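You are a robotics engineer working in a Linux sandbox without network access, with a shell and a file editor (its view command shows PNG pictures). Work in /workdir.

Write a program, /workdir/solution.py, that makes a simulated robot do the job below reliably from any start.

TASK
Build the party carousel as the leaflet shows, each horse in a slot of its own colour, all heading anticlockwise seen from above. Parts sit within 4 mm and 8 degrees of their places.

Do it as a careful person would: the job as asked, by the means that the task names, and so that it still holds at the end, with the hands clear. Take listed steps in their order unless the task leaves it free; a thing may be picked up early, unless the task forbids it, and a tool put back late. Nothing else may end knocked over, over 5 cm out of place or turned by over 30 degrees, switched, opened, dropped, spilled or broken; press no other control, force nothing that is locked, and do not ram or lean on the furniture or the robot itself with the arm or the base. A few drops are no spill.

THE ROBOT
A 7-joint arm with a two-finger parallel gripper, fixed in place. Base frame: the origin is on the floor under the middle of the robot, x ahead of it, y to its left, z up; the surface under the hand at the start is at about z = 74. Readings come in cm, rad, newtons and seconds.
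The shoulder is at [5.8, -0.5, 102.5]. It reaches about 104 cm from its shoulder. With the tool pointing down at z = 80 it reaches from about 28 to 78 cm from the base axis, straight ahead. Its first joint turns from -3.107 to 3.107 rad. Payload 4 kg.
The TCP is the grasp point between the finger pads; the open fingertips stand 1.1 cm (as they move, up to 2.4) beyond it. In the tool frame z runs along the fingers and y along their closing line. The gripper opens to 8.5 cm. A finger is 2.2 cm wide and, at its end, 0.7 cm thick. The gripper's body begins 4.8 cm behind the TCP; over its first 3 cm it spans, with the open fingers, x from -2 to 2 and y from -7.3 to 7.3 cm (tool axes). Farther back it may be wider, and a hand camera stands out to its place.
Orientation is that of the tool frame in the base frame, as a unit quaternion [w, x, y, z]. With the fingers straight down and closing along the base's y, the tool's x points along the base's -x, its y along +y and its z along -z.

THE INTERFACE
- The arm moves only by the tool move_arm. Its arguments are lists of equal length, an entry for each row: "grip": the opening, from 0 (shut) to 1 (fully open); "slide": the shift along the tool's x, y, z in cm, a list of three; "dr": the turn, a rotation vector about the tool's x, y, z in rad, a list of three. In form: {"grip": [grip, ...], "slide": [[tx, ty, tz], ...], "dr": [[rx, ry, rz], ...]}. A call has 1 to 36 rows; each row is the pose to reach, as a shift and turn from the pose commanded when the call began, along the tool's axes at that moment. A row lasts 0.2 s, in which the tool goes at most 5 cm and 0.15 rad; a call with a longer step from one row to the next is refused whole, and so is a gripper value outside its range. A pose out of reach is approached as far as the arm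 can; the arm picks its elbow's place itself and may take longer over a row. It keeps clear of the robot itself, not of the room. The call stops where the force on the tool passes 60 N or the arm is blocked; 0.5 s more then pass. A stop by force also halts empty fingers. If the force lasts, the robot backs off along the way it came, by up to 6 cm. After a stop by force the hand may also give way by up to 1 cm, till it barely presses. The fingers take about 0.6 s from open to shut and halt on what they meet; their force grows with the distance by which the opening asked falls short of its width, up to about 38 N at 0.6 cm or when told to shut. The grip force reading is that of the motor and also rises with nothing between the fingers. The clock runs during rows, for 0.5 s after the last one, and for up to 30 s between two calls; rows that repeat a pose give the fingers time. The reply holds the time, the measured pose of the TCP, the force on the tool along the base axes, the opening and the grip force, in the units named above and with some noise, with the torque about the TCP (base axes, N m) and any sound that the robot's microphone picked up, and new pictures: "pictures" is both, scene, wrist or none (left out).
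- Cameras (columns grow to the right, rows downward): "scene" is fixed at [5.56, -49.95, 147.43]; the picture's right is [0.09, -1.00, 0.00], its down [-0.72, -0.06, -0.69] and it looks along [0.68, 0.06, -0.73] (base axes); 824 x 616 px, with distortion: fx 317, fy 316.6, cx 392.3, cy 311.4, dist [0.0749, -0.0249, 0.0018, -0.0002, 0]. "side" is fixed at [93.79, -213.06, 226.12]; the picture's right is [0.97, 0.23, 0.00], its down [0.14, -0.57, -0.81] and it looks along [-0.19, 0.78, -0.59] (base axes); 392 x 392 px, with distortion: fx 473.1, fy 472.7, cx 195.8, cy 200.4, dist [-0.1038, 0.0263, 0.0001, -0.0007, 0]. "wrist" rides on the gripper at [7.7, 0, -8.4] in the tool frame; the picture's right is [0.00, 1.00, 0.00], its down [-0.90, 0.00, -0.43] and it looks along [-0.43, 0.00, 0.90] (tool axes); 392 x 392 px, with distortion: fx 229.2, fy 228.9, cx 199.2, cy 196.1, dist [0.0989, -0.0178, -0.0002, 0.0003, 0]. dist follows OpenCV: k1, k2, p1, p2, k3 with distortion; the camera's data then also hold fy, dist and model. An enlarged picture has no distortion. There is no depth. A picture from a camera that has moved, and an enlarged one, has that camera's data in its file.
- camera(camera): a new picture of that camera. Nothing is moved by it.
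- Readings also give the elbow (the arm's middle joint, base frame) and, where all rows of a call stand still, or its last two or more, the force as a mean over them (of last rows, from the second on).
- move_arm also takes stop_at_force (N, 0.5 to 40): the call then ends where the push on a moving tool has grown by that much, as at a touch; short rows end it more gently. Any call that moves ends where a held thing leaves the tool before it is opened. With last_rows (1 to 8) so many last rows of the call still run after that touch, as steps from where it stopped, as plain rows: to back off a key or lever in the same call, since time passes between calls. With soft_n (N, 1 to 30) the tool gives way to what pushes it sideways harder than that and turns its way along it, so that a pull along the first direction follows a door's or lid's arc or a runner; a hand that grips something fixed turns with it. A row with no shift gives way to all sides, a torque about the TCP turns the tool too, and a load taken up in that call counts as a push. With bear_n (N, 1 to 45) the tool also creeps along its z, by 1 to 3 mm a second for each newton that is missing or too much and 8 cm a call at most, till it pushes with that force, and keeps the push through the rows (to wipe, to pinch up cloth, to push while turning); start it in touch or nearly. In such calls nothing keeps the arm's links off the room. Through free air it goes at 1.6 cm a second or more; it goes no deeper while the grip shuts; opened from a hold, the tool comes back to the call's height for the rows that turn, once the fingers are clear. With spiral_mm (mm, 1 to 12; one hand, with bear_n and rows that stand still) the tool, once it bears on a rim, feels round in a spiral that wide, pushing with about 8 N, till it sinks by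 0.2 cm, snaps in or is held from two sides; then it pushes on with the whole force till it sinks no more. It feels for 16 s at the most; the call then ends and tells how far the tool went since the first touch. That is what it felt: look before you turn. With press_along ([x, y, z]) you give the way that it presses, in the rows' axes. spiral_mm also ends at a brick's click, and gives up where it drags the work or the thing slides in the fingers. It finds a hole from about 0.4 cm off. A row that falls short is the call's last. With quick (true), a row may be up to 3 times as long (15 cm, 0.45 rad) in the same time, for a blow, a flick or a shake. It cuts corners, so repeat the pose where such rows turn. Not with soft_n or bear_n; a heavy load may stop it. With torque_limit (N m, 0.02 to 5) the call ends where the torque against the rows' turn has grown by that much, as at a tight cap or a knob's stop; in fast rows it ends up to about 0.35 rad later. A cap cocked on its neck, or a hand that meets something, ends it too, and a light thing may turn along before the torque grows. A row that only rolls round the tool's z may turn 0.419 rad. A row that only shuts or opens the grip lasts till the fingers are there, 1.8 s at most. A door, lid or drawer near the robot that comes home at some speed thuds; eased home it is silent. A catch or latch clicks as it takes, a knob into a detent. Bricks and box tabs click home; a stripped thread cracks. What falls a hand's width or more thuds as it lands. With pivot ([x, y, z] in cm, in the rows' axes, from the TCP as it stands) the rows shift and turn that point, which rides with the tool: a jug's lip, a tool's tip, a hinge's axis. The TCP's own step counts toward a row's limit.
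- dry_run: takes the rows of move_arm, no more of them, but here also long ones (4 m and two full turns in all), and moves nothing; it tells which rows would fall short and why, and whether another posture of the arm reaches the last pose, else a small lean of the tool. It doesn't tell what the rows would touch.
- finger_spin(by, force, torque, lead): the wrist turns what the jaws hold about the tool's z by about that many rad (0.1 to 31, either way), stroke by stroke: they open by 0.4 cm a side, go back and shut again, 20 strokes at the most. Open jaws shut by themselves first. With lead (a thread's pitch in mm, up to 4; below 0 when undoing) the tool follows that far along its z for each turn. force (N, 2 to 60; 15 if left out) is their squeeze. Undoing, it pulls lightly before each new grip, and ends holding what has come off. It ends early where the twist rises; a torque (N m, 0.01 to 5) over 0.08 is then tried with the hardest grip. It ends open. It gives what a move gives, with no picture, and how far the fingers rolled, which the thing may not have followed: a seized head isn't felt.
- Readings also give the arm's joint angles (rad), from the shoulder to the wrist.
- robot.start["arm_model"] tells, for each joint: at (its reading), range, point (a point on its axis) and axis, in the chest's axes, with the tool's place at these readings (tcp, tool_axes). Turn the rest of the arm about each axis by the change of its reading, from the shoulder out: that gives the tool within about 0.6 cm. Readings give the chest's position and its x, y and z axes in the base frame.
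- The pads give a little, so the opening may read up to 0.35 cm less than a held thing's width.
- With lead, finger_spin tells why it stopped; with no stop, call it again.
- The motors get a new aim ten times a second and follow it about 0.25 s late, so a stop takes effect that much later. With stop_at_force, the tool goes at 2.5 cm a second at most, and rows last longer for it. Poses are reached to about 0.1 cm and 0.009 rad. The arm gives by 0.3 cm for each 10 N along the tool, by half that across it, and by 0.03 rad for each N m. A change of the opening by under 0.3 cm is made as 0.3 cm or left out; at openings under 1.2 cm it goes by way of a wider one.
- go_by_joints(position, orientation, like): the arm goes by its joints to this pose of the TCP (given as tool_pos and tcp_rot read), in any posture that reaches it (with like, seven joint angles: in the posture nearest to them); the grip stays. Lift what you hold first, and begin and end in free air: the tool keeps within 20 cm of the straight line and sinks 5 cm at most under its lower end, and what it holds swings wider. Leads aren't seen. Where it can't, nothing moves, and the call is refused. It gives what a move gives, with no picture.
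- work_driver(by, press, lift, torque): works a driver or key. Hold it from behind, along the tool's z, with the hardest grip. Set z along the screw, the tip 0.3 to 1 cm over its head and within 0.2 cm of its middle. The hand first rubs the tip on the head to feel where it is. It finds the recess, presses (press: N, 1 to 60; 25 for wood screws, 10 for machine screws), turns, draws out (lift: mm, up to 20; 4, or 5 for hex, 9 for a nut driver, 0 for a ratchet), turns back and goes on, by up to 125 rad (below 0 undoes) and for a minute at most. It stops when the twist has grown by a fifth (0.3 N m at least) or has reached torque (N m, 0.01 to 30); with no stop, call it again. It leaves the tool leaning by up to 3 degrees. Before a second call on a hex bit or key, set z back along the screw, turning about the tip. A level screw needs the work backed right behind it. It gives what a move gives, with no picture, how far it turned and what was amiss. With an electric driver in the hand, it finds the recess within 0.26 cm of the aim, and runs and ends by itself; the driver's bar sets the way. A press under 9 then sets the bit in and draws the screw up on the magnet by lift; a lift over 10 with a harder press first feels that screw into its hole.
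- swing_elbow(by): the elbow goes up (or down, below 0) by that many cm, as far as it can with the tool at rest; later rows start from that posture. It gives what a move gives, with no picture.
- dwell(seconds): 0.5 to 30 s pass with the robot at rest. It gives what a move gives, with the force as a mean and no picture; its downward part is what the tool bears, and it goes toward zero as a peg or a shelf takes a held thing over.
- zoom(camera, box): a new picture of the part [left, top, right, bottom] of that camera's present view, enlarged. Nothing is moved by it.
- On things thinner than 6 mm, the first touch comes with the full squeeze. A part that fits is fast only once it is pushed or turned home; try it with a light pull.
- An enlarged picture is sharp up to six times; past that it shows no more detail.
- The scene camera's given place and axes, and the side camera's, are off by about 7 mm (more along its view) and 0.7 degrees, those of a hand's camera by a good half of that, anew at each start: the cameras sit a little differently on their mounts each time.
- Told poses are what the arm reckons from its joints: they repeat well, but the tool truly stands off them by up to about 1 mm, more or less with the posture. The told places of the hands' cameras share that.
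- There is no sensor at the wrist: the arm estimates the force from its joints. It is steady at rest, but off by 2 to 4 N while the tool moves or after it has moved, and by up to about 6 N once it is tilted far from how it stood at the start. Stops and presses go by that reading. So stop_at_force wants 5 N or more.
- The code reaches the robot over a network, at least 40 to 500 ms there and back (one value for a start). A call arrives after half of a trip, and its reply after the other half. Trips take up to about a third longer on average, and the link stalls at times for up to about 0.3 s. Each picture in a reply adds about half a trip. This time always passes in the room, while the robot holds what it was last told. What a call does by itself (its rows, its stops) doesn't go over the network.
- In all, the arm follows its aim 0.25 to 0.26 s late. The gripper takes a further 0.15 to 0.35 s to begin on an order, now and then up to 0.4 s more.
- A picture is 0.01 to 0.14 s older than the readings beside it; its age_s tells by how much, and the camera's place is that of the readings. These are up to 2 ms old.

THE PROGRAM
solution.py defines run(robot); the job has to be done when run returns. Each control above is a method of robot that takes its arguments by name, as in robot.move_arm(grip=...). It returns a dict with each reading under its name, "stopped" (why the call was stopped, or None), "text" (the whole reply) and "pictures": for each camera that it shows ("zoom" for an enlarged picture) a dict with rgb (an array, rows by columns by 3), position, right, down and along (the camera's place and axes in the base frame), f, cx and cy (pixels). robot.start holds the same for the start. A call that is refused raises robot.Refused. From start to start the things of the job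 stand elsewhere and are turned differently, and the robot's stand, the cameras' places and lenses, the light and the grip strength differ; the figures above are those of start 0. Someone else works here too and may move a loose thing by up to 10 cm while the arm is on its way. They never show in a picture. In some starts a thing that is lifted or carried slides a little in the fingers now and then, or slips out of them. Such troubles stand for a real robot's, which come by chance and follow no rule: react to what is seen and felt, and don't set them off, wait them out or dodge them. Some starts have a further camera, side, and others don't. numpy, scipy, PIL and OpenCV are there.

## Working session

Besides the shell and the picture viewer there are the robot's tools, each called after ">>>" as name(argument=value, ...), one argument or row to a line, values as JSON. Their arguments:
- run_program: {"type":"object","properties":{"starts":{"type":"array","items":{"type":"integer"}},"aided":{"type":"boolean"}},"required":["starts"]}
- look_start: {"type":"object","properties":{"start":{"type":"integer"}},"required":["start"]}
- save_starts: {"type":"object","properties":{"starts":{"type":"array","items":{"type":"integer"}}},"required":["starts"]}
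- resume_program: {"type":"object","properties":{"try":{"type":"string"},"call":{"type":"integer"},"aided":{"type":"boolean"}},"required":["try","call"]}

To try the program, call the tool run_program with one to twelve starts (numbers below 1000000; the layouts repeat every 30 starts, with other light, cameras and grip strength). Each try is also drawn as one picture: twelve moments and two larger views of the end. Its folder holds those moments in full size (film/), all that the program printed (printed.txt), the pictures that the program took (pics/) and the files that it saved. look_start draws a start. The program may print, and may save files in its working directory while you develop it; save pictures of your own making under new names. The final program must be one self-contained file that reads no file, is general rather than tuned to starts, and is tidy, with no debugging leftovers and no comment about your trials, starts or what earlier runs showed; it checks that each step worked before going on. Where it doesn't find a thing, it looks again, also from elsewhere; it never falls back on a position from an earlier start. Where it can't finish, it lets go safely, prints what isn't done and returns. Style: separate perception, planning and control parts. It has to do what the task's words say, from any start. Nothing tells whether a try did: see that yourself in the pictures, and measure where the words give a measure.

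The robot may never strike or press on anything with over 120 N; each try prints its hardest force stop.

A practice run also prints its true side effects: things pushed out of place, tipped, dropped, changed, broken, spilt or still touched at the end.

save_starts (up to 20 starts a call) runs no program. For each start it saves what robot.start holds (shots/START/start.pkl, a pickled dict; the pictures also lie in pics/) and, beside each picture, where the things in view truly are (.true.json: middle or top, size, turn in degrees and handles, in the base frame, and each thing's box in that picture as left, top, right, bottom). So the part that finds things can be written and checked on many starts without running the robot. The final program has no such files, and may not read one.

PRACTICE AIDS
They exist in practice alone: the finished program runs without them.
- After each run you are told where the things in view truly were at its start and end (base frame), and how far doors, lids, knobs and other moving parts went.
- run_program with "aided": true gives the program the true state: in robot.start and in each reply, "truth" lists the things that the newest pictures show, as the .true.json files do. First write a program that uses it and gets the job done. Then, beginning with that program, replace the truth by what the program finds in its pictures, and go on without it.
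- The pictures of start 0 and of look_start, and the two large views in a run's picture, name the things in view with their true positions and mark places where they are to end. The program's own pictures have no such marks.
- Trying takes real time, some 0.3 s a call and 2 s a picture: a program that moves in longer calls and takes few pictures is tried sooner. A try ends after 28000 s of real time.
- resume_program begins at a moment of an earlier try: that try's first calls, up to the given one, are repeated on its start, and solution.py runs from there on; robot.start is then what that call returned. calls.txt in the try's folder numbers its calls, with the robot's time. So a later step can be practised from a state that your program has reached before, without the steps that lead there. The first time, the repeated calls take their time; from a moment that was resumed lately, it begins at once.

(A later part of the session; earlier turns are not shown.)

```bash
cd /workdir && cat dev/p0_head.py dev/p1_geometry.py dev/p2_shapes.py dev/p3_camera.py
```

```text
"""Builds the party carousel in the order of its leaflet.

Lengths are in cm, angles in rad, forces in N. A pose is a 4 x 4 matrix in the
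robot's base frame unless its name says otherwise. The file has five parts:
geometry, the shapes of the parts, perception, planning, control and the job.
"""
import functools
import itertools
from collections import namedtuple

import cv2
import numpy as np
from scipy.spatial import ConvexHull, cKDTree
from scipy.spatial.transform import Rotation


# =============================================================================
# Geometry
# =============================================================================

UP = np.array([0.0, 0.0, 1.0])


def turn(vector):
    """The rotation matrix of a rotation vector."""
    return cv2.Rodrigues(np.asarray(vector, float))[0]


def turn_vector(rotation):
    return Rotation.from_matrix(rotation).as_rotvec()


def frame(origin=(0, 0, 0), rotation=None, yaw=0.0):
    pose = np.eye(4)
    pose[:3, :3] = turn(UP * yaw) if rotation is None else rotation
    pose[:3, 3] = origin
    return pose


def inverse(pose):
    return np.linalg.inv(pose)


def apply(pose, points):
    return np.asarray(points, float) @ pose[:3, :3].T + pose[:3, 3]


def shifted(pose, shift):
    return frame(pose[:3, 3] + shift, pose[:3, :3])


def nudged(pose, twist, about):
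    """The pose turned by twist[3:] about a point and shifted by twist[:3]."""
    rotation = turn(twist[3:])
    return frame(about + twist[:3] - rotation @ about, rotation) @ pose


def unit(vector):
    vector = np.asarray(vector, float)
    return vector / np.maximum(np.linalg.norm(vector, axis=-1, keepdims=True), 1e-12)


def wrap(angle, period=2 * np.pi):
    return (angle + period / 2) % period - period / 2


def yaw_of(pose):
    return np.arctan2(pose[1, 0], pose[0, 0])


def lean_of(pose):
    """The angle between the pose's z axis and the vertical."""
    return np.arccos(np.clip(pose[2, 2], -1, 1))


def gap(first, second):
    """The distance and the angle between two poses."""
    return (np.linalg.norm(first[:3, 3] - second[:3, 3]),
            np.linalg.norm(turn_vector(first[:3, :3].T @ second[:3, :3])))


def close(first, second):
    distance, angle = gap(first, second)
    return distance < 1.5 and angle < 0.3


class Mesh:
    """Coloured triangles, with the edges that can show in a picture."""

    def __init__(self, *solids):
        triangles = np.concatenate([solid[0] for solid in solids])
        colours = np.concatenate([solid[1] for solid in solids])
        normals = np.cross(triangles[:, 1] - triangles[:, 0], triangles[:, 2] - triangles[:, 0])
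        solid = np.linalg.norm(normals, axis=1) > 1e-7
        self.triangles, self.colours, self.normals = triangles[solid], colours[solid], unit(normals[solid])
        corners = self.triangles.reshape(-1, 3)
        self.centre = (corners.min(0) + corners.max(0)) / 2
        self.radius = np.linalg.norm(corners - self.centre, axis=1).max()
        ids = np.unique(corners.round(5) + 0.0, axis=0, return_inverse=True)[1].reshape(-1, 3)
        users = {}
        for face, corner in itertools.product(range(len(ids)), range(3)):
            key = frozenset((ids[face, corner], ids[face, (corner + 1) % 3]))
            users.setdefault(key, []).append((face, corner))
        face, corner, other = np.array([(*used[0], used[-1][0]) for used in users.values()]).T
        self.edges = np.stack([self.triangles[face, corner], self.triangles[face, (corner + 1) % 3]], 1)
        self.sides = np.c_[face, other]
        self.sharp = ((face == other) | (self.colours[face] != self.colours[other])
                      | ((self.normals[face] * self.normals[other]).sum(1) < 0.85))

    def skin(self, spacing):
        """Points all over the surface, about that far apart."""
        points = []
        for corners in self.triangles:
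            apex, *foot = np.roll(corners, -np.linalg.norm(corners - np.roll(corners, 1, 0), axis=1).argmin() - 1, 0)
            for share in np.linspace(0, 1, int(np.linalg.norm(foot - apex, axis=1).max() / spacing) + 2):
                first, last = apex + share * (foot - apex)
                points.append(np.linspace(first, last, int(np.linalg.norm(last - first) / spacing) + 2))
        points = np.concatenate(points)
        return points[np.unique(np.rint(points / spacing * 1.6), axis=0, return_index=True)[1]]


def circle(radius, z, count=32):
    angles = np.arange(count) * 2 * np.pi / count
    return np.c_[radius * np.cos(angles), radius * np.sin(angles), np.full(count, float(z))]


def oblong(half_x, half_y, z, count=4):
    """A rectangle's rim: its corners, or as many points as a circle that it is joined to."""
    if count == 4:
        rim = np.array([[1, -1], [1, 1], [-1, 1], [-1, -1]], float)
    else:
        rim = circle(1, 0, count)[:, :2]
        rim /= np.abs(rim).max(1, keepdims=True)
    return np.c_[rim * [half_x, half_y], np.full(count, float(z))]


def loft(rings, colour):
    """The skin over rings listed up the outside. colour is broadcast to (bands, points of a ring)."""
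    low, high = np.array(rings[:-1]), np.array(rings[1:])
    low_next, high_next = np.roll(low, -1, 1), np.roll(high, -1, 1)
    triangles = np.concatenate([np.stack([low, low_next, high_next], 2), np.stack([low, high_next, high], 2)])
    return triangles.reshape(-1, 3, 3), np.tile(np.broadcast_to(colour, low.shape[:2]).ravel(), 2)


def lathe(profile, colour, count=32):
    return loft([circle(radius, z, count) for radius, z in profile], colour)


def stack(profile, colour):
    return loft([oblong(*section) for section in profile], colour)


def block(half_x, half_y, low, high, colour):
    return stack([(0, 0, low), (half_x, half_y, low), (half_x, half_y, high), (0, 0, high)], colour)


def plate(outline, half_thickness, colour):
    """An outline, anticlockwise in (x, z), given thickness along y."""
    outline = np.array(outline, float)
    left, ears = list(range(len(outline))), []
    while len(left) > 2:
        for k in range(len(left)):
            ear = [left[k - 2], left[k - 1], left[k]]
            (ax, az), (bx, bz) = outline[ear[1:]] - outline[ear[0]]
            corners = outline[ear].astype(np.float32)
            if ax * bz > az * bx and all(cv2.pointPolygonTest(corners, outline[i].tolist(), False) < 0
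                                         for i in left if i not in ear):
                break
        ears.append(ear)
        left.remove(ear[1])
    front, back = (np.insert(outline, 1, y, 1) for y in (-half_thickness, half_thickness))
    triangles = np.concatenate([front[ears], back[ears][:, ::-1], loft([back, front], colour)[0]])
    return triangles, np.full(len(triangles), colour)


def placed(solid, pose):
    return apply(pose, solid[0]), solid[1]



# =============================================================================
# Shapes: the parts, the fixtures and the hand
# =============================================================================

TABLE_TOP = 74.0
TABLE, CREAM, GOLD, WOOD, RED, PINK, GREEN, BLUE, DARK, MOTLEY, ANY = range(11)
QUARTER = np.pi / 2

# Where the fingers may take a part: its width there, the stretch of its axis, how much less this
# hold is liked and, where it has flats, their breadth and the directions of closing.
Hold = namedtuple("Hold", "width low high cost breadth closings", defaults=(0.0, 0.0, None))

# Where a part goes on another: its pose there, into how many equal turns a full one divides
# (0 where it is round) and how deep it goes in.
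Seat = namedtuple("Seat", "pose turns depth")


class Kind:
    """A sort of thing. Its frame stands in the middle of its foot.

    turns: how often it looks the same in a full turn, 0 if always. core: the height and radius of
    a level disc inside it. grain: the size of its coarse features. lying: its other ways to rest.
    """

    def __init__(self, name, solids, turns, core, grain, holds=(), lying=()):
        self.name, self.mesh, self.turns = name, Mesh(*solids), turns
        self.core, self.grain, self.holds = core, grain, holds
        self.rests = [np.eye(4)]
        for rotation in lying:
            offset = rotation @ UP * core[0]
            self.rests.append(frame((-offset[0], -offset[1], -(self.skin @ rotation[2]).min()), rotation))

    def skin(self):
        return self.mesh.skin(max(0.3, self.grain / 2))


def on_side(roll=0.0, droop=0.0):
    """A thing laid down with its top toward x, rolled about its own axis."""
    return turn([0, QUARTER + droop, 0]) @ turn(UP * roll)


def stripes(count):
    return np.where(np.arange(4 * count) // 4 % 2, CREAM, RED)


def socket(outer, inner, low, high, colour):
    (outer_x, outer_y), (inner_x, inner_y) = outer, inner
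    return stack([(outer_x, outer_y, low), (outer_x, outer_y, high), (inner_x + 0.115, inner_y + 0.115, high),
                  (inner_x, inner_y, high - 0.2), (inner_x, inner_y, low)], colour)


SLOTS = [Seat(frame(yaw=k * np.pi / 3) @ frame((7.4, 0, 1.8), yaw=QUARTER), 1, 1.2) for k in range(6)]
SLOT_COLOURS = [PINK, BLUE, GREEN] * 2
RINGS = [Seat(frame(yaw=(k + 0.5) * QUARTER) @ frame((6.4, 0, 0.5)), 0, 0.7) for k in range(4)]
STALLS = [Seat(frame((x, y, 1.0)), 2, 1.4) for x in (-9, 0, 9) for y in (-3.2, 3.2)]
COLUMN_SEAT = Seat(frame((0, 0, 1.9)), 4, 1.6)
DECK_SEAT = Seat(frame((0, 0, 9.95)), 4, 4.05)
POST_SEAT = Seat(frame((0, 0, 11.85)), 4, 2.15)
CANOPY_SEAT = Seat(frame((0, 0, 4.25)), 0, 1.5)
FLAG_SEAT = Seat(frame((0, 0, 3.2)), 0, 1.2)

BASE = Kind("base", [
    lathe([(10.52, 1.0), (10.52, 1.2), (10.5, 1.57), (10.33, 1.8), (0, 1.8)], [[GOLD]] + 3 * [[CREAM]], 96),
    socket((1.84, 1.84), (1.04, 1.04), 1.8, 3.5, GOLD),
    *[placed(socket((1.243, 0.835), (0.74, 0.335), 0, 1.19, colour), slot.pose)
      for slot, colour in zip(SLOTS, SLOT_COLOURS)]], 2, (1.7, 9.5), 0.7)

DECK = Kind("deck", [
    loft([circle(0, 0, 96), circle(9.85, 0, 96), circle(9.85, 0.5, 96), circle(9.72, 0.5, 96), circle(2, 0.5, 96),
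          circle(2, 1.9, 96), oblong(1.04, 1.04, 1.9, 96), oblong(1.04, 1.04, 0, 96)],
         [[CREAM], [GOLD], [GOLD], [CREAM], [GOLD], [GOLD], [GOLD]]),
    *[placed(lathe([(2.1, 0), (2.1, 0.7), (1.88, 0.7), (1.785, 0.54), (1.785, 0)], GOLD), ring.pose)
      for ring in RINGS]], 4, (0.4, 9.0), 0.5, [Hold(4.0, 0.7, 1.9)])

COLUMN = Kind("column", [
    block(1, 1, 0, 1.6, WOOD), lathe([(0, 1.6), (1.8, 1.6), (1.8, 9.95), (0, 9.95)], stripes(8)),
    stack([(1, 1, 9.95), (1, 1, 13.62), (0.8, 0.8, 14), (0, 0, 14)], WOOD)], 4, (6, 1.2), 0.4,
    [Hold(2.0, 10.6, 13.6, 0, 2.0, (0, QUARTER, np.pi, -QUARTER)), Hold(3.6, 6.2, 9.9, 0.4), Hold(3.6, 1.9, 6.2, 1.0)],
    [on_side(k * QUARTER / 3) for k in range(3)])

HORSE_OUTLINE = [
    (-2.95, 4.18), (-2.45, 3.86), (-2.32, 4.86), (-2.14, 4.98), (-2.13, 4.45), (-1.74, 3.85), (-1.75, 2.84),
    (-1.27, 2.84), (-1.13, 3.67), (-0.78, 4.02), (0.86, 4.02), (0.85, 2.92), (1.33, 2.93), (1.56, 4.02),
    (2.26, 3.97), (2.44, 3.34), (2.86, 3.45), (2.75, 4.43), (1.83, 4.76), (2.12, 5.99), (2.71, 5.74), (2.96, 6.06),
    (2.35, 6.9), (1.95, 7.21), (1.72, 7.62), (1.36, 6.8), (0.57, 5.65), (-0.82, 5.65), (-2.35, 5.72), (-2.85, 5.2)]

HORSES = {colour: Kind(name + " horse", [
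    plate(HORSE_OUTLINE, 0.3, colour), block(0.7, 0.3, 0, 1.78, GOLD), block(0.37, 0.3, 1.78, 4.03, GOLD),
    block(0.37, 0.3, 5.66, 9.22, GOLD), placed(block(0.72, 0.32, 4.83, 5.67, CREAM), frame((-0.14, 0, 0)))],
    1, (4.6, 0), 0.3, [Hold(0.74, 7.85, 9.2, 0, 0.6, (0, np.pi)), Hold(0.6, 7.3, 9.2, 0.8, 0.7, (QUARTER, -QUARTER))],
    [on_side(QUARTER), on_side(-QUARTER)]) for colour, name in ((PINK, "pink"), (BLUE, "blue"), (GREEN, "green"))}

JAR = Kind("jar", [
    lathe([(0, 0), (1.56, 0), (1.69, 0.13), (1.69, 3.26), (1.7, 4.07), (1.55, 4.17), (0, 4.2)],
          3 * [[MOTLEY]] + 3 * [[GOLD]])], 0, (2.1, 1.1), 0.4, [Hold(3.39, 1.3, 4.1)], [on_side()])

POST = Kind("post", [
    lathe([(0, 0), (1.8, 0), (1.8, 5.4), (1.71, 5.5), (0.6, 5.5), (0.6, 6.68), (0.45, 6.9), (0, 6.9)],
          4 * [[GOLD]] + 3 * [[WOOD]])], 0, (2.8, 1.2), 0.4, [Hold(3.6, 2.2, 5.4)], [on_side()])

CANOPY = Kind("canopy", [
    lathe([(0, 0), (6.9, 0), (6.9, 0.58), (1.6, 2.93)], stripes(16), 64),
    lathe([(1.6, 2.93), (1.6, 4.39), (0.78, 4.39), (0.635, 4.17), (0.635, 3), (0, 3)], GOLD, 64)],
    8, (0.5, 6.0), 0.5, [Hold(3.2, 3.1, 4.39)])

FLAG = Kind("flag", [
    lathe([(0, 0), (0.48, 0), (0.58, 0.2), (0.58, 1.19), (0.9, 1.19), (0.9, 2.6), (0.25, 2.6), (0.25, 6), (0, 6)], GOLD),
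    plate([(0.2, 4.3), (2.71, 5.1), (0.2, 5.9)], 0.105, GOLD)], 1, (1.9, 0.3), 0.3, [Hold(1.8, 1.42, 2.6)],
    [on_side(roll) for roll in (1.3, -1.3)])

RACK = Kind("rack", [block(13, 5.5, 0, 1, WOOD), *[
    placed(socket((1.17, 0.76), (0.76, 0.34), 0, 1.4, WOOD), stall.pose) for stall in STALLS]], 2, (0.9, 4.5), 0.9)

HOLDER = Kind("holder", [
    block(6.47, 2.97, 0, 0.78, WOOD), placed(socket((1.6, 1.6), (1.06, 1.06), 0.78, 2.2, WOOD), frame((-3.5, 0, 0))),
    placed(lathe([(1.2, 0.78), (1.2, 2), (0.72, 2), (0.72, 0.78)], WOOD), frame((3.5, 0, 0)))], 1, (0.7, 2.3), 0.5)

LEAFLET = Kind("leaflet", [
    plate([(-7.4, 0), (11.9, 0), (11.9, 0.2), (-7, 0.2), (7.7, 27.8), (7.5, 27.8)], 21.1, CREAM)], 1, (14, 0), 2.0)

WIDEST = 8.5


def fingertip(opening):
    """How far the fingertips stand beyond the TCP."""
    return np.sqrt(5.68 ** 2 - (opening / 2 - 0.54) ** 2) - 3.2


def beads(start, end, radius):
    """A rod as a string of balls, each a row of x, y, z and radius."""
    count = int(np.linalg.norm(np.subtract(end, start)) / max(radius, 0.4)) + 2
    return np.c_[np.linspace(start, end, count), np.full(count, radius)]


def moved_beads(pose, balls):
    return np.c_[apply(pose, balls[:, :3]), balls[:, 3]]


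@functools.cache
def hand_beads(opening):
    """The fingers, the gripper's body, the camera and the wrist, in the tool frame."""
    tip, pad = fingertip(opening), opening / 2
    knuckle = np.interp(opening, [0, 4, WIDEST], [5.5, 6.1, 6.3]), np.interp(opening, [0, WIDEST], [-6.3, -8.7])
    rods = [((-1.05, pad + y, tip - 0.05), (1.05, pad + y, tip - 0.05), 0.05) for y in (0.05, 0.65)]
    rods += [((x, pad + 0.36, tip - 0.36), (x, pad + 0.36, tip - 3.7), 0.36) for x in (-0.75, 0, 0.75)]
    for side in (-1, 1):
        rods += [((0.55 * side, pad + 0.65, tip - 1.6), (0.55 * side, pad + 0.9, tip - 3.5), 0.6),
                 ((0.6 * side, pad + 1.0, tip - 3.5), (0.6 * side, pad + 2.4, tip - 5.1), 0.8),
                 ((0.6 * side, pad + 2.5, tip - 5.1), (0.6 * side, *knuckle), 0.9),
                 ((1.2 * side, pad + 0.8, tip - 4.5), (1.2 * side, 1.3, -7.7), 0.8)]
    rods += [((0, *knuckle), (0, 1.5, -8.3), 1.4), ((0, 2.2, -8.4), (0, 0, -8.4), 2.1),
             ((5, 2.5, -16), (5, 0, -16), 2.8)]
    half = np.concatenate([beads(*rod) for rod in rods])
    middle = [beads((0, 0, -12), (0, 0, -31), 4.6), beads((4, 0, -12), (8.4, 0, -10.4), 2.0),
              beads((-4.2, 0, -10), (-4.2, 0, -12), 2.5)]
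    return np.concatenate([half, half * [1, -1, 1, 1], *middle])
< truncated lines 338-362 >
    like[:, TABLE] *= 1 - glaring
    like[:, CREAM] = np.maximum(rise(-saturation, -0.2, 0.16) * rise(value, 55, 40), glaring)
    like[:, DARK] = rise(-value, -60, 40) * rise(-saturation, -0.4, 0.3)
    like[:, MOTLEY] = 1 - like[:, TABLE]
    like[:, ANY] = 1
    return like.reshape(*rgb.shape[:-1], -1)


class Mount:
    """By how much a camera truly sits off its told place, in its own axes, and how it renders cream."""

    def __init__(self, spread):
        self.twist = np.zeros(6)
        self.spread = np.array(spread, float)
        self.white = (1.07, 1.0, 0.89)

    def balance(self, views, base_pose):
        """Takes the camera's colour cast from the base's top and from the table round it."""
        tints = []
        for ring, own in ((circle(4.5, 1.8), (1, 1, 1)), (circle(13, 0), (0.8, 1, 1.29))):
            points, samples = apply(base_pose, ring), []
            for view in views:
                pixels = view.project(points)
                samples += list(view.rgb[view.index(pixels[view.shows(pixels) & ~view.blocked(points)])])
            if len(samples) > 12:
                tints.append(np.median([rgb / max(rgb[1], 1) for rgb in samples], axis=0) / own)
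        if tints:
            self.white = tuple(np.clip(np.mean(tints, axis=0), (0.95, 1, 0.75), (1.22, 1, 1.02)))


class View:
    """A picture with the camera that took it and the robot's links, as balls, at that moment."""

    def __init__(self, picture, mount, links=np.zeros((0, 4))):
        self.rgb = np.asarray(picture["rgb"], np.float32)
        self.size = np.array(self.rgb.shape[1::-1])
        axes = np.array([picture["right"], picture["down"], picture["along"]], float).T
        self.told = frame(picture["position"], Rotation.from_matrix(axes).as_matrix())
        self.focal = np.array([picture["f"], picture.get("fy", picture["f"])], float)
        self.middle = np.array([picture["cx"], picture["cy"]], float) - 0.5
        self.distortion = np.array(picture.get("dist", np.zeros(5)), float)
        self.mount = mount
        self.links = links[np.linalg.norm(links[:, :3] - self.told[:3, 3], axis=1) > links[:, 3] + 2]
        self._colours = {}

    @property
    def pose(self):
        return self.told @ frame(self.mount.twist[:3], turn(self.mount.twist[3:]))

    @property
    def colours(self):
        white = self.mount.white
        if white not in self._colours:
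            self._colours = {white: likeness(cv2.GaussianBlur(self.rgb, (0, 0), 0.6), white)}
        return self._colours[white]

    def loosen(self, spread):
        """Gives the view a mount of its own, so that a fit may shift its camera by about that much. Gives the mount."""
        white, self.told = self.mount.white, self.pose
        self.mount = Mount([spread] * 3 + [1e-4] * 3)
        self.mount.white = white
        return self.mount

    def project(self, points):
        """The pixels of points; far outside the picture for those that the lens can't show."""
        local = apply(inverse(self.pose), points)
        flat = local[..., :2] / np.maximum(local[..., 2:], 1e-3)
        x, y = np.moveaxis(np.clip(flat, -3, 3), -1, 0)
        k1, k2, p1, p2, k3 = self.distortion
        r2 = x * x + y * y
        radial = np.where(r2 < 3.2, 1 + r2 * (k1 + r2 * (k2 + r2 * k3)), 9)
        bent = np.stack([x * radial + 2 * p1 * x * y + p2 * (r2 + 2 * x * x),
                         y * radial + 2 * p2 * x * y + p1 * (r2 + 2 * y * y)], -1)
        return bent * self.focal + self.middle

    def shows(self, pixels, border=2):
        return ((pixels >= border) & (pixels <= self.size - 1 - border)).all(-1)

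    def on_level(self, pixels, z):
        """Where the pixels' rays meet the level z."""
        flat = ((np.asarray(pixels, float) - self.middle) / self.focal).reshape(-1, 1, 2)
        flat = cv2.undistortPoints(flat, np.eye(3), self.distortion).reshape(-1, 2)
        pose = self.pose
        rays = np.c_[flat, np.ones(len(flat))] @ pose[:3, :3].T
        return pose[:3, 3] + rays * ((z - pose[2, 3]) / np.minimum(rays[:, 2], -1e-3))[:, None]

    def blocked(self, points):
        """Which points lie behind the robot's own links."""
        eye = self.pose[:3, 3]
        rays, balls = (points - eye).astype(np.float32), (self.links[:, :3] - eye).astype(np.float32)
        along = unit(rays).astype(np.float32) @ balls.T
        grazing = np.sqrt((balls ** 2).sum(1) - self.links[:, 3] ** 2).astype(np.float32)
        return ((along > grazing) & (along < np.linalg.norm(rays, axis=1, keepdims=True))).any(1)

    def pixel_size(self, points):
        return np.linalg.norm(points - self.told[:3, 3], axis=-1) / self.focal[0]

    def index(self, pixels):
        """The rows and columns nearest to pixels."""
        return tuple(np.clip(np.rint(pixels[..., k]), 0, self.size[k] - 1).astype(int) for k in (1, 0))


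def cast(eye, points, bodies):
    """For rays from the eye through the points: the share of the way to the first hit, and its colour."""
    rays = (points - eye).astype(np.float32)
    directions = unit(rays)
    nearness, colours = np.zeros(len(rays)), np.full(len(rays), ANY)
    for mesh, pose in bodies:
        centre = apply(pose, mesh.centre) - eye
        reach = np.linalg.norm(centre)
        near = np.arange(len(rays))
        if reach > mesh.radius:
            near = near[directions @ centre > np.sqrt(reach ** 2 - mesh.radius ** 2)]
        if not len(near):
            continue
        corners = apply(pose, mesh.triangles) - eye
        duals = np.cross(np.roll(corners, -1, 1), np.roll(corners, -2, 1))
        volume = (duals[:, 0] * corners[:, 0]).sum(1)
        facing = volume < -1e-9
        if not facing.any():
            continue
        duals = (duals[facing] / volume[facing, None, None]).astype(np.float32)
        a, b, c = (rays[near] @ duals[:, k].T for k in range(3))
        hits = np.where(np.minimum(np.minimum(a, b), c) >= -1e-5, a + b + c, 0)
        first = hits.argmax(1)
        hit = hits[np.arange(len(near)), first]
        nearer = hit > nearness[near]
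        nearness[near[nearer]] = hit[nearer]
        colours[near[nearer]] = mesh.colours[facing][first[nearer]]
    return 1 / np.maximum(nearness, 1e-9), colours


Outline = namedtuple("Outline", "points across left right")


def outline(view, mesh, pose, others, count=300, apart=0.0):
    """Points on a body's edges that the view shows, in the body's frame, with the colours on their sides.

    across leads from each point to where its right colour lies, at least `apart` off.
    """
    eye = view.pose[:3, 3]
    local_eye = apply(inverse(pose), eye)
    facing = ((local_eye - mesh.triangles[:, 0]) * mesh.normals).sum(1)[mesh.sides] > 0
    edges = mesh.edges[(mesh.sharp & facing.any(1)) | (facing[:, 0] != facing[:, 1])]
    ends = view.project(apply(pose, edges))
    edges = edges[(ends.max(1) > 0).all(1) & (ends.min(1) < view.size).all(1)]
    lengths = np.linalg.norm(np.diff(unit(edges - local_eye), axis=1)[:, 0], axis=1)
    total = np.cumsum(np.r_[0, lengths])
    count = int(min(count, total[-1] * view.focal[0] / 2))
    at = (np.arange(count) + 0.5) / max(count, 1) * total[-1]
    index = np.searchsorted(total, at) - 1
    start, along = edges[index, 0], edges[index, 1] - edges[index, 0]
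    points = start + along * ((at - total[index]) / lengths[index])[:, None]
    world = apply(pose, points)
    across = unit(np.cross(along, points - local_eye)) * np.maximum(1.8 * view.pixel_size(world), apart)[:, None]
    probes = np.concatenate([world, apply(pose, points - across), apply(pose, points + across)])
    share, colours = cast(eye, probes, [(mesh, pose), *others])
    share, (_, left, right) = share.reshape(3, -1), colours.reshape(3, -1)
    seen = ((1 - share[0]) * np.linalg.norm(world - eye, axis=1) < 0.05) & view.shows(view.project(world))
    seen[seen] = ~view.blocked(probes.reshape(3, -1, 3)[:, seen].reshape(-1, 3)).reshape(3, -1).any(0)
    return Outline(points[seen], across[seen], left[seen], right[seen])


def side_likeness(like, own, opposite):
    """How well colours suit a side; where the side's colour is unknown, it has to differ from the opposite one."""
    rows = np.arange(len(own))
    return np.where((own == ANY)[:, None], 1 - like[rows, :, opposite], like[rows, :, own])


Matches = namedtuple("Matches", "points pixels normals weights colours")


def match_edges(view, line, pose, reach):
    """Seeks each outline point's edge in the picture, up to `reach` cm across it."""
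    world = apply(pose, line.points)
    pixels = view.project(world)
    ahead = view.project(apply(pose, line.points + line.across)) - pixels
    along = np.cross(line.across @ pose[:3, :3].T, unit(world - view.pose[:3, 3]))
    normals = unit((view.project(world + along) - pixels) @ [[0, 1], [-1, 0]])
    normals *= np.sign((normals * ahead).sum(1, keepdims=True))
    span = max(reach / np.median(view.pixel_size(world)), 2.5)
    step = max(1.0, span / 14)
    offsets = np.arange(-np.ceil(span / step) - 3, np.ceil(span / step) + 4) * step
    spots = (pixels[:, None] + normals[:, None] * offsets[:, None]).astype(np.float32)
    image = cv2.GaussianBlur(view.rgb, (0, 0), 0.6 * step)
    profile = cv2.remap(image, spots, None, cv2.INTER_LINEAR, borderMode=cv2.BORDER_REPLICATE)
    like = likeness(profile, view.mount.white)
    left = side_likeness(like, line.left, line.right)
    right = side_likeness(like, line.right, line.left)
    suits = np.maximum(left[:, :-6], left[:, 1:-5]) * np.maximum(right[:, 5:-1], right[:, 6:])
    slope = np.linalg.norm(profile[:, 2:] - profile[:, :-2], axis=2)[:, 1:-1]
    before, here, after = slope[:, :-2], slope[:, 1:-1], slope[:, 2:]
    peak = (here >= before) & (here > after) & (here > 7)
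    score = peak * here / (here + 25) * (0.08 + suits) * np.exp(-0.5 * (offsets[3:-3] / span) ** 2)
    rows, best = np.arange(len(pixels)), score.argmax(1)
    before, here, after = before[rows, best], here[rows, best], after[rows, best]
    offset = offsets[3:-3][best] + step * 0.5 * (after - before) / np.maximum(2 * here - before - after, 1e-6)
    weights = score[rows, best] * np.where(line.left != line.right, 1, 0.4)
    return Matches(line.points, pixels + normals * offset[:, None], normals, weights, np.c_[line.left, line.right])


def misfit(view, matches, pose):
    return ((view.project(apply(pose, matches.points)) - matches.pixels) * matches.normals).sum(1)


def spreads(shift=(0, 0, 0), tilt=0.0, spin=0.0):
    """Twists, one a row, by which a pose may be off: shifts along x, y, z, tilts and a spin about z."""
    twists = np.diag([*shift, tilt, tilt, spin]).astype(float)
    return twists[twists.any(1)]


class Guess:
    """A body's pose as it is being fitted. It may move along `freedoms`, each row a likely amount."""

    def __init__(self, mesh, pose, freedoms, about=None):
        self.mesh, self.start, self.freedoms = mesh, pose, np.reshape(freedoms, (-1, 6))
        self.about = apply(pose, mesh.centre) if about is None else about
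        self.amounts = np.zeros(len(self.freedoms))
        self.agreement, self.count = 0.0, 0
        self.covariance = np.eye(len(self.amounts))

    @property
    def pose(self):
        return nudged(self.start, self.amounts @ self.freedoms, self.about)

    def judge(self, findings):
        """Notes how many edge points were sought and, colour by colour alike, what share was found."""
        found, colours = [np.zeros(0, bool)], [np.zeros((0, 2), int)]
        for view, matches, size in findings:
            telling = matches.colours[:, 0] != matches.colours[:, 1]
            close = np.abs(misfit(view, matches, self.pose)) < max(1.0, 0.05 / size)
            found.append((close & (matches.weights > 0.15))[telling])
            colours.append(matches.colours[telling])
        found, colours = np.concatenate(found), np.concatenate(colours)
        groups = [found[(colours == colour).any(1)] for colour in np.unique(self.mesh.colours)]
        weights = np.array([min(len(group), 20) for group in groups])
        self.count = len(found)
        shares = [group.mean() if len(group) else 0 for group in groups]
        self.agreement = weights @ shares / max(weights.sum(), 12)

    def doubt(self, point):
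        """The standard deviations along x, y and z of a point that rides with the body."""
        moves = self.freedoms[:, :3] + np.cross(self.freedoms[:, 3:], point - self.about)
        return np.sqrt(np.diag(moves.T @ self.covariance @ moves))


def fit(views, guesses, others, reaches=(0.5, 0.25, 0.1, 0.04), mounts=(), count=300):
    """Moves the guesses, and the given camera mounts, till their edges lie on those of the pictures."""
    unknowns = [(guess.amounts, np.ones(len(guess.amounts))) for guess in guesses]
    unknowns += [(mount.twist, mount.spread) for mount in mounts]
    bounds = np.cumsum([0] + [len(values) for values, _ in unknowns])
    pairs = []
    for reach in reaches:
        pairs = []
        for view, (k, guess) in itertools.product(views, enumerate(guesses)):
            rest = others + [(other.mesh, other.pose) for other in guesses if other is not guess]
            line = outline(view, guess.mesh, guess.pose, rest, count)
            if len(line.points) >= 6:
                size = np.median(view.pixel_size(apply(guess.pose, line.points)))
                moving = [k] + [len(guesses) + m for m, mount in enumerate(mounts) if mount is view.mount]
                pairs.append((view, guess, match_edges(view, line, guess.pose, reach), size, moving))
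        for share in (0.8, 0.4, 0.25):
            normal = np.eye(bounds[-1])
            pull = -np.concatenate([values / scale for values, scale in unknowns])
            for view, guess, matches, size, moving in pairs:
                errors = misfit(view, matches, guess.pose)
                jacobian = np.zeros((len(errors), bounds[-1]))
                for k in moving:
                    values, scale = unknowns[k]
                    for i in range(len(values)):
                        values[i] += 1e-3 * scale[i]
                        jacobian[:, bounds[k] + i] = (misfit(view, matches, guess.pose) - errors) * 1e3
                        values[i] -= 1e-3 * scale[i]
                width = max(share * reach / size, 0.7)
                weights = matches.weights / (1 + (errors / width) ** 2) ** 2 / (1 + (0.03 / size) ** 2)
                normal += jacobian.T @ (jacobian * weights[:, None])
                pull -= jacobian.T @ (errors * weights)
            covariance = np.linalg.inv(normal)
            for k, (values, scale) in enumerate(unknowns):
                values += (covariance @ pull)[bounds[k]:bounds[k + 1]] * scale
    for k, guess in enumerate(guesses):
        guess.covariance = covariance[bounds[k]:bounds[k + 1], bounds[k]:bounds[k + 1]]
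        guess.judge([(view, matches, size) for view, owner, matches, size, _ in pairs if owner is guess])
    return pairs
```

```bash
cd /workdir && head -30 dev/p3_camera.py && cat dev/p4_finding.py dev/p5_arm.py
```

```text
# =============================================================================
# Perception: cameras, colours and the fitting of shapes to pictures
# =============================================================================

# For each colour: its hue, the spread of that hue and the range of its saturation.
HUES = {TABLE: (216, 24, 0.18, 0.60), BLUE: (215, 16, 0.44, 1.5), GOLD: (44, 8, 0.30, 1.5),
        WOOD: (29, 7, 0.25, 0.80), RED: (354, 10, 0.50, 1.5), PINK: (332, 12, 0.19, 0.66),
        GREEN: (130, 28, 0.20, 1.5)}


def likeness(rgb, white):
    """How much each pixel looks like each colour, from 0 to 1, along a new last axis."""
    balanced = (rgb / np.array(white, np.float32)).astype(np.float32).reshape(-1, 1, 3)
    hue, saturation, value = cv2.cvtColor(balanced, cv2.COLOR_RGB2HSV).reshape(-1, 3).T

    def rise(x, at, width):
        return np.clip((x - at) / width + 0.5, 0, 1)

    like = np.zeros((len(hue), ANY + 1), np.float32)
    lit = rise(value, 22, 20)
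    for colour, (middle, spread, least, most) in HUES.items():
        like[:, colour] = (np.exp(-0.5 * (wrap(hue - middle, 360) / spread) ** 2) * lit
                           * rise(saturation, least, 0.14) * rise(-saturation, -most, 0.14))
    glaring = rise(rgb.reshape(-1, 3).min(1), 205, 30)
    like[:, TABLE] *= 1 - glaring
    like[:, CREAM] = np.maximum(rise(-saturation, -0.2, 0.16) * rise(value, 55, 40), glaring)
    like[:, DARK] = rise(-value, -60, 40) * rise(-saturation, -0.4, 0.3)
    like[:, MOTLEY] = 1 - like[:, TABLE]
    like[:, ANY] = 1


# =============================================================================
# Perception: finding things and keeping track of them
# =============================================================================

class Thing:
    """Something on the table. One that sits in a seat has a support and moves along with it.

    clarity and extent: how well, and with how many edge points, it has shown in the scene camera
    where it stands now. shunned: the tool poses at which it could not be taken there.
    """

    def __init__(self, kind, pose, support=None):
        self.kind, self.pose, self.support = kind, pose, support
        self.clarity, self.extent, self.shunned = 0.0, 0, []

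    @property
    def root(self):
        return self.support.root if self.support else self

    @property
    def body(self):
        return self.kind.mesh, self.pose

    @property
    def middle(self):
        return apply(self.pose, self.kind.mesh.centre)

    @property
    def skin(self):
        return apply(self.pose, self.kind.skin)


def best_views(views, point, count):
    """The views that show a point, the finest first."""
    showing = [view for view in views if view.shows(view.project(point), 8) and not view.blocked(point[None])[0]]
    return sorted(showing, key=lambda view: view.pixel_size(point))[:count]


def unexplained(view, things):
    """Which pixels show neither a known thing nor the dark of the robot."""
    mask = (view.colours[..., DARK] < 0.5).astype(np.uint8)
    for thing in things:
        pixels = view.project(apply(thing.pose, thing.kind.skin[::3]))
        pixels = pixels[view.shows(pixels, -60)]
        if len(pixels):
            cv2.fillConvexPoly(mask, cv2.convexHull(np.rint(pixels).astype(np.int32)), 0)
    return mask


def colour_share(views, masks, spots, offsets, colours):
    """For each spot: how much the points at these offsets from it have one of the colours, within the masks."""
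    total, count = np.zeros(len(spots)), np.zeros(len(spots))
    for view, mask in zip(views, masks):
        pixels = view.project(spots[:, None] + offsets)
        seen = view.shows(pixels) * mask[view.index(pixels)]
        total = total + (view.colours[view.index(pixels)][..., colours].max(-1) * seen).sum(1)
        count = count + seen.sum(1)
    return total / np.maximum(count + 0.1 * len(offsets), len(offsets))


def outline_score(views, kind, pose, shifts, others):
    """For each shift of a pose: how well the colours beside its edges suit the pictures."""
    total, count = np.zeros(len(shifts)), 0
    for view in views:
        line = outline(view, kind.mesh, pose, others, 110, kind.grain)
        points, across, left, right = (values[line.left != line.right] for values in line)
        suits = 1
        for side, own, opposite in ((-1, left, right), (1, right, left)):
            index = view.index(view.project(apply(pose, points + side * across) + shifts[:, None]))
            suits = suits * np.where(own == ANY, 1 - view.colours[(*index, opposite)], view.colours[(*index, own)])
        total, count = total + suits.sum(1), count + len(points)
    return total / max(count, 25)


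def grid(low, high, step):
    """Spots on the table's level, in rows and columns."""
    x, y = np.meshgrid(np.arange(low[0], high[0], step), np.arange(low[1], high[1], step))
    return np.stack([x, y, np.full_like(x, TABLE_TOP)], -1)


def beyond(hull, points):
    """How far points lie outside a convex outline on the table; below zero inside."""
    return (points[:, :2] @ hull.equations[:, :2].T + hull.equations[:, 2]).max(1)


def likely_poses(views, kind, rest, spots, things, most):
    """Poses at some of the spots at which a thing of this kind may rest, each with its score."""
    upright = lean_of(rest) < 0.1
    core = apply(rest, UP * kind.core[0])
    colours = np.unique(kind.mesh.colours)
    masks = [unexplained(view, things) for view in views]
    spots = spots[colour_share(views, masks, spots, core[None], colours) > 0.4]
    probes = np.r_[core + circle(kind.core[1], 0, 8) * (1 if upright else 0.5), [0.5 * core, core]]
    spots = spots[colour_share(views, masks, spots, probes, colours) > 0.55]
    sweep = np.linalg.norm(apply(rest, kind.skin)[:, :2], axis=1).max()
    promise = (sum(np.sqrt(colour_share(views, masks, spots, probes, [colour])) for colour in colours)
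               + colour_share(views, masks, spots, circle(sweep + 1.5, 0, 12), [TABLE]))
    turns = kind.turns if upright else 1
    yaws = np.arange(0, 2 * np.pi / turns, 1.5 * kind.grain / sweep) if turns else [0.0]
    others, found = [thing.body for thing in things], []
    while len(spots) and len(found) < most:
        spot = spots[promise.argmax()]
        near = np.linalg.norm(spots - spot, axis=1) < 5 * kind.grain + 2
        chosen = best_views(views, spot + core, 3)
        scores = np.array([outline_score(chosen, kind, frame(spot, yaw=yaw) @ rest, spots[near] - spot, others)
                           for yaw in yaws])
        yaw, shift = np.unravel_index(scores.argmax(), scores.shape)
        found.append((scores.max(), frame(spots[near][shift], yaw=yaws[yaw]) @ rest))
        spots, promise = spots[~near], promise[~near]
    return found


def refined(views, kind, pose, others, shift, spin, mounts=()):
    """Fits a thing that rests at about this pose, give or take the shift and the spin."""
    lying = lean_of(pose) > 0.5
    tilt = 0.15 if lying else 0.02 if kind in HORSES.values() else 0.0
    freedoms = spreads((shift, shift, 0.15 if lying else 0.01), tilt, spin if kind.turns or lying else 0.0)
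    guess = Guess(kind.mesh, pose, freedoms, None if lying else pose[:3, 3])
    fit(views, [guess], others, np.geomspace(1.5 * shift, 0.05, 3 + int(shift > 0.3) + int(shift > 0.9)), mounts)
    return guess


def seated_guess(thing, slack=1.0):
    """A guess for a thing that stands level but may have been nudged."""
    spin = 0.03 * slack if thing.kind.turns else 0.0
    return Guess(thing.kind.mesh, thing.pose, spreads((0.2 * slack, 0.2 * slack, 0.03), 0.0, spin), thing.pose[:3, 3])


def held_guess(kind, pose, tool, rolls):
    """A guess for a part between the pads. rolls: whether they hold it by a round stretch."""
    x, y, z = tool[:3, :3].T
    swings = [0.025 * y, 0.01 * np.cross(y, pose[:3, 2])]
    if kind.turns:
        swings.append((0.08 if rolls else 0.01) * pose[:3, 2])
    freedoms = [[*shift, 0, 0, 0] for shift in (0.1 * x, 0.04 * y, 0.1 * z)] + [[0, 0, 0, *swing] for swing in swings]
    return Guess(kind.mesh, pose, freedoms, tool[:3, 3] + z)


def slipped_pose(view, kind, pose, tool, swings, others):
    """Where a held part is, given that it may have slid down between the pads from a pose, or swung there."""
    closing, leads = tool[:3, 1], []
    down = unit(closing * closing[2] - UP)
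    for swing, slide in itertools.product(swings, np.arange(-0.25, 2.3, 0.25)):
        start = nudged(pose, np.r_[down * slide, closing * swing], apply(tool, UP))
        guess = Guess(kind.mesh, start, [[*down * 0.1, 0, 0, 0], [*closing * 0.03, 0, 0, 0]])
        fit([view], [guess], others, (0.12, 0.08), count=200)
        leads.append((guess.agreement - 0.03 * abs(slide) - 0.04 * (slide != 0), guess.pose))
    return max(leads, key=lambda lead: lead[0])[1]


def hole_turn(view, pose):
    """By how much the square hole under the post is turned from the pose, and how plainly it shows."""
    def brightness(radii):
        points = apply(pose, np.stack([circle(radius, 0, 72) for radius in radii]))
        pixels = view.project(points).astype(np.float32)
        return cv2.remap(view.rgb.sum(2), pixels, None, cv2.INTER_LINEAR).mean(0)

    corners, face = brightness(np.linspace(1.12, 1.38, 6)), brightness(np.linspace(1.53, 1.67, 3))
    difference = np.abs(corners / max(np.median(face), 1) - 1)
    wave = (difference * np.exp(4j * np.arange(72) * np.pi / 36)).mean()
    return np.angle(-wave) / 4, abs(wave) / max(difference.std(), 1e-6)


FIXTURES = {DECK: 1, RACK: 1, CANOPY: 1, HOLDER: 1, LEAFLET: 1}
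SMALL_PARTS = {COLUMN: 1, POST: 1, JAR: 4, FLAG: 1}
STOCK = {BASE: 1, **FIXTURES, **SMALL_PARTS, **{horse: 2 for horse in HORSES.values()}}


class Tabletop:
    """All that is known to stand on the table."""

    def __init__(self):
        self.things, self.lost = [], []
        self.edge = None

    def trace_edge(self, views):
        """Widens the table's known outline by the largest stretch of its colour in the views."""
        spots = grid((-40, -125), (130, 125), 1.0)
        masks = [unexplained(view, []) for view in views]
        share = colour_share(views, masks, spots.reshape(-1, 3), np.zeros((1, 3)), [TABLE]).reshape(spots.shape[:2])
        bare = cv2.morphologyEx((share > 0.55).astype(np.uint8), cv2.MORPH_OPEN, np.ones((3, 3), np.uint8))
        count, labels = cv2.connectedComponents(cv2.dilate(bare, np.ones((9, 9), np.uint8)))
        points = [thing.skin[::20, :2] for thing in self.things]
        if count > 1:
            points.append(spots[(labels == np.bincount(labels[bare > 0]).argmax()) & (bare > 0)][:, :2])
        if self.edge is not None:
            points.append(self.edge.points[self.edge.vertices])
        self.edge = ConvexHull(np.concatenate(points))

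    def spots(self, step, margin):
        """Spots all over the table; while its outline is unknown, all over the arm's easy reach."""
        if self.edge is None:
            spots = grid((-10, -80), (80, 80), step).reshape(-1, 3)
            return spots[np.abs(np.linalg.norm(spots[:, :2], axis=1) - 52) < 28]
        spots = grid(self.edge.min_bound, self.edge.max_bound, step).reshape(-1, 3)
        return spots[beyond(self.edge, spots) < -margin]

    def of_kind(self, kind):
        return [thing for thing in self.things if thing.kind is kind]

    def lacking(self, kinds=STOCK):
        return [kind for kind in kinds if len(self.of_kind(kind)) < STOCK[kind]]

    def borne_by(self, support):
        """A thing and all that rests on it."""
        return [support] + [above for thing in self.things if thing.support is support
                            for above in self.borne_by(thing)]

    def bodies(self, without=()):
        return [thing.body for thing in self.things if thing not in without]

    def whole(self, root):
        """A thing together with all that rests on it, as one thing."""
        members = self.borne_by(root)
        if len(members) == 1:
            return root
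        solids = [placed((member.kind.mesh.triangles, member.kind.mesh.colours), inverse(root.pose) @ member.pose)
                  for member in members]
        return Thing(Kind(root.kind.name, solids, 1, root.kind.core, root.kind.grain), root.pose)

    def relocate(self, thing, pose):
        change = pose @ inverse(thing.pose)
        for member in self.borne_by(thing):
            member.pose = change @ member.pose

    def forget(self, thing):
        gone = self.borne_by(thing)
        self.things = [other for other in self.things if other not in gone]
        self.lost += gone[::-1]

    def possible(self, kind, pose):
        """Whether a thing could stand there: in room of its own and, if it is the leaflet, facing the work."""
        if not self.things:
            return True
        if kind is LEAFLET and pose[:3, 0] @ (pose[:3, 3] - self.things[0].middle) < 0:
            return False
        skin = cKDTree(np.concatenate([thing.skin for thing in self.things]))
        return (skin.query(apply(pose, kind.skin[::7]), distance_upper_bound=1)[0] < 0.3).mean() < 0.25

    def sightings(self, views, kind, rests, count):
        """Fitted guesses at where some things of a kind may be."""
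        spots = self.spots(max(kind.grain, 0.45), 1.5)
        leads = [lead for rest in rests for lead in likely_poses(views, kind, rest, spots, self.things, count + 8)]
        leads = [pose for score, pose in sorted(leads, key=lambda lead: -lead[0]) if score > 0.22]
        return [refined(best_views(views, apply(pose, kind.mesh.centre), 5), kind, pose, self.bodies(), kind.grain, 0.2)
                for pose in leads[:count + 2]]

    def seek(self, views, kinds, sure, lying=False):
        """Adds the lacking things of these kinds that the views show, the plainest first."""
        found = [(guess, kind) for kind in self.lacking(kinds)
                 for guess in self.sightings(views, kind, kind.rests if lying else kind.rests[:1],
                                             STOCK[kind] - len(self.of_kind(kind)))]
        for guess, kind in sorted(found, key=lambda pair: -pair[0].agreement):
            if guess.agreement > sure and self.lacking([kind]) and self.possible(kind, guess.pose):
                self.things.append(Thing(kind, guess.pose))

    def seek_in_stalls(self, views, rack):
        """Adds the lacking horses that stand in the rack."""
        found = []
        for stall in STALLS:
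            place = rack.pose @ stall.pose
            options = [(kind, place @ frame(yaw=yaw)) for kind in self.lacking(HORSES.values()) for yaw in (0, np.pi)]
            if options and all(gap(thing.pose, place)[0] > 1 for thing in self.things):
                chosen = best_views(views, place[:3, 3] + UP * 3, 5)
                kind, pose = max(options, key=lambda one: outline_score(chosen, *one, np.zeros((1, 3)), self.bodies()))
                found.append((refined(chosen, kind, pose, self.bodies(), 0.15, 0.05).agreement, kind, pose))
        for agreement, kind, pose in sorted(found, key=lambda one: -one[0]):
            if agreement > 0.17 and self.lacking([kind]):
                self.things.append(Thing(kind, pose, rack))

    def take_stock(self, views):
        """Adds whatever is lacking and shows in the views."""
        self.seek(views, FIXTURES, 0.45)
        for rack in self.of_kind(RACK):
            self.seek_in_stalls(views, rack)
        self.seek(views, SMALL_PARTS, 0.65)
        self.seek(views, [*SMALL_PARTS, *HORSES.values()], 0.5, lying=True)


# =============================================================================
# Planning: what the arm reaches and the ways it takes
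# =============================================================================

UPPER_ARM, FOREARM, WRIST_TO_TCP = 42.1, 31.4, 30.95
JOINT_BOUNDS = np.array([[-2.9, 2.9], [-2.0, 2.0], [-1, 1], [0.3, 2.42], [-2.7, 2.7], [0.2, 1.95], [-2.85, 2.85]])


def upright_tool(heading):
    """The tool pointing down, its camera looking toward the heading."""
    return turn(UP * heading) @ np.diag([-1.0, 1.0, -1.0])


class Kinematics:
    """The arm with its elbow straight above the line from shoulder to wrist."""

    def __init__(self, start):
        chest = frame(start["chest position"], np.transpose(start["chest axes"]))
        first, second = apply(chest, start["arm_model"]["point"][:2])
        self.shoulder = np.array([first[0], first[1], second[2]])

    def bearing(self, point):
        return np.arctan2(point[1] - self.shoulder[1], point[0] - self.shoulder[0])

    def posture(self, pose):
        """The joint angles for a tool pose; a wrist out of reach gives a straight elbow."""
        wrist = pose[:3, 3] - WRIST_TO_TCP * pose[:3, 2]
        span = np.linalg.norm(wrist - self.shoulder)
        elbow = np.arccos(np.clip((span ** 2 - UPPER_ARM ** 2 - FOREARM ** 2) / (2 * UPPER_ARM * FOREARM), -1, 1))
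        lean = (np.arccos((wrist - self.shoulder)[2] / span)
                - np.arctan2(FOREARM * np.sin(elbow), UPPER_ARM + FOREARM * np.cos(elbow)))
        bearing = self.bearing(wrist)
        hand = (turn(UP * bearing) @ turn([0, lean + elbow, 0])).T @ pose[:3, :3]
        return np.array([bearing, lean, 0, elbow, -np.arctan2(hand[1, 2], hand[0, 2]),
                         np.arccos(np.clip(hand[2, 2], -1, 1)), np.arctan2(hand[2, 1], hand[2, 0])])

    def slack(self, pose):
        """How far the joints stay from their bounds at a pose; below zero it is out of reach."""
        angles = self.posture(pose)
        return min((angles - JOINT_BOUNDS[:, 0]).min(), (JOINT_BOUNDS[:, 1] - angles).min())

    def elbow(self, pose):
        bearing, lean = self.posture(pose)[:2]
        return self.shoulder + turn(UP * bearing) @ turn([0, lean, 0]) @ UP * UPPER_ARM

    def stance(self, pose):
        """A tool pose as bearing, distance, height, roll and the three terms of its tilt."""
        point = pose[:3, 3]
        bearing, heading = self.bearing(point), np.arctan2(-pose[0, 1], pose[1, 1])
        return np.array([bearing, np.hypot(*(point - self.shoulder)[:2]), point[2], (heading - bearing) % (2 * np.pi),
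                         *turn_vector(upright_tool(heading).T @ pose[:3, :3])])

    def pose_at(self, stance):
        bearing, distance, height, roll = stance[:4]
        x, y = self.shoulder[:2] + distance * np.array([np.cos(bearing), np.sin(bearing)])
        return frame((x, y, height), upright_tool(bearing + roll) @ turn(stance[4:]))

    def within_reach(self, pose, leaning=0.0):
        """The pose, drawn toward the middle of the arm's range as far as need be.

        One that lies too far out is first leant outward, by up to that angle.
        """
        outward = turn(UP * self.bearing(pose[:3, 3]))[:, 0]
        for _ in range(100):
            elbow = self.posture(pose)[3]
            if JOINT_BOUNDS[3, 0] + 0.1 < elbow < JOINT_BOUNDS[3, 1] - 0.02:
                break
            if elbow < 1.5 and leaning > 0:
                pose, leaning = frame(pose[:3, 3], turn(np.cross(outward, UP) * 0.04) @ pose[:3, :3]), leaning - 0.04
            else:
                pose = shifted(pose, outward * (0.5 if elbow > 1.5 else -0.5))
        return pose

    def sweep(self, start, end):
        """Poses from start to end, round the shoulder and never through the last joint's stop."""
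        first, last = self.stance(start), self.stance(end)
        change = np.abs(last - first)
        count = int(max(gap(start, end)[0] / 3, change[[0, *range(3, 7)]].max() / 0.15)) + 2
        return [self.pose_at(stance) for stance in np.linspace(first, last, count)]

    def pose_of(self, angles):
        bearing, lean, _, elbow, twist, bend, roll = angles
        upper, fore = (turn(UP * bearing) @ turn([0, angle, 0]) for angle in (lean, lean + elbow))
        hand = fore @ turn(-UP * twist) @ turn([0, bend, 0]) @ turn(UP * (np.pi - roll))
        return frame(self.shoulder + (UPPER_ARM * upper + FOREARM * fore + WRIST_TO_TCP * hand) @ UP, hand)

    def swing(self, start, end):
        """Poses from start to end with all joints turning evenly."""
        first, last = self.posture(start), self.posture(end)
        count = int(np.abs(last - first).max() / 0.08) + 2
        return [self.pose_of(angles) for angles in np.linspace(first, last, count)]

    def links(self, pose, opening, elbow=None):
        """The hand and the arm as balls."""
        elbow = self.elbow(pose) if elbow is None else elbow
        wrist = pose[:3, 3] - WRIST_TO_TCP * pose[:3, 2]
        return np.concatenate([moved_beads(pose, hand_beads(round(opening, 1))), beads(wrist, elbow, 5.0),
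                               beads(elbow, self.shoulder, 5.5)])


def blend(start, end, share):
    rotation = start[:3, :3] @ turn(share * turn_vector(start[:3, :3].T @ end[:3, :3]))
    return frame(start[:3, 3] + share * (end[:3, 3] - start[:3, 3]), rotation)


def paced(poses, step, swing=0.125):
    """One pose for each row of a move along the poses, gathering and losing speed gently."""
    lengths = [max(distance / step, angle / swing, 1e-6) for distance, angle in map(gap, poses, poses[1:])]
    marks = np.cumsum([0, *lengths])
    for count in itertools.count(1):
        speeds = np.minimum(np.minimum(np.arange(1, count + 1), np.arange(count, 0, -1)) / 2.5, 1)
        if speeds.sum() >= marks[-1]:
            break
    places = np.interp(np.cumsum(speeds) / speeds.sum() * marks[-1], marks, np.arange(len(poses)))
    legs = np.minimum(places.astype(int), len(poses) - 2)
    return [blend(poses[leg], poses[leg + 1], place - leg) for leg, place in zip(legs, places)]
```

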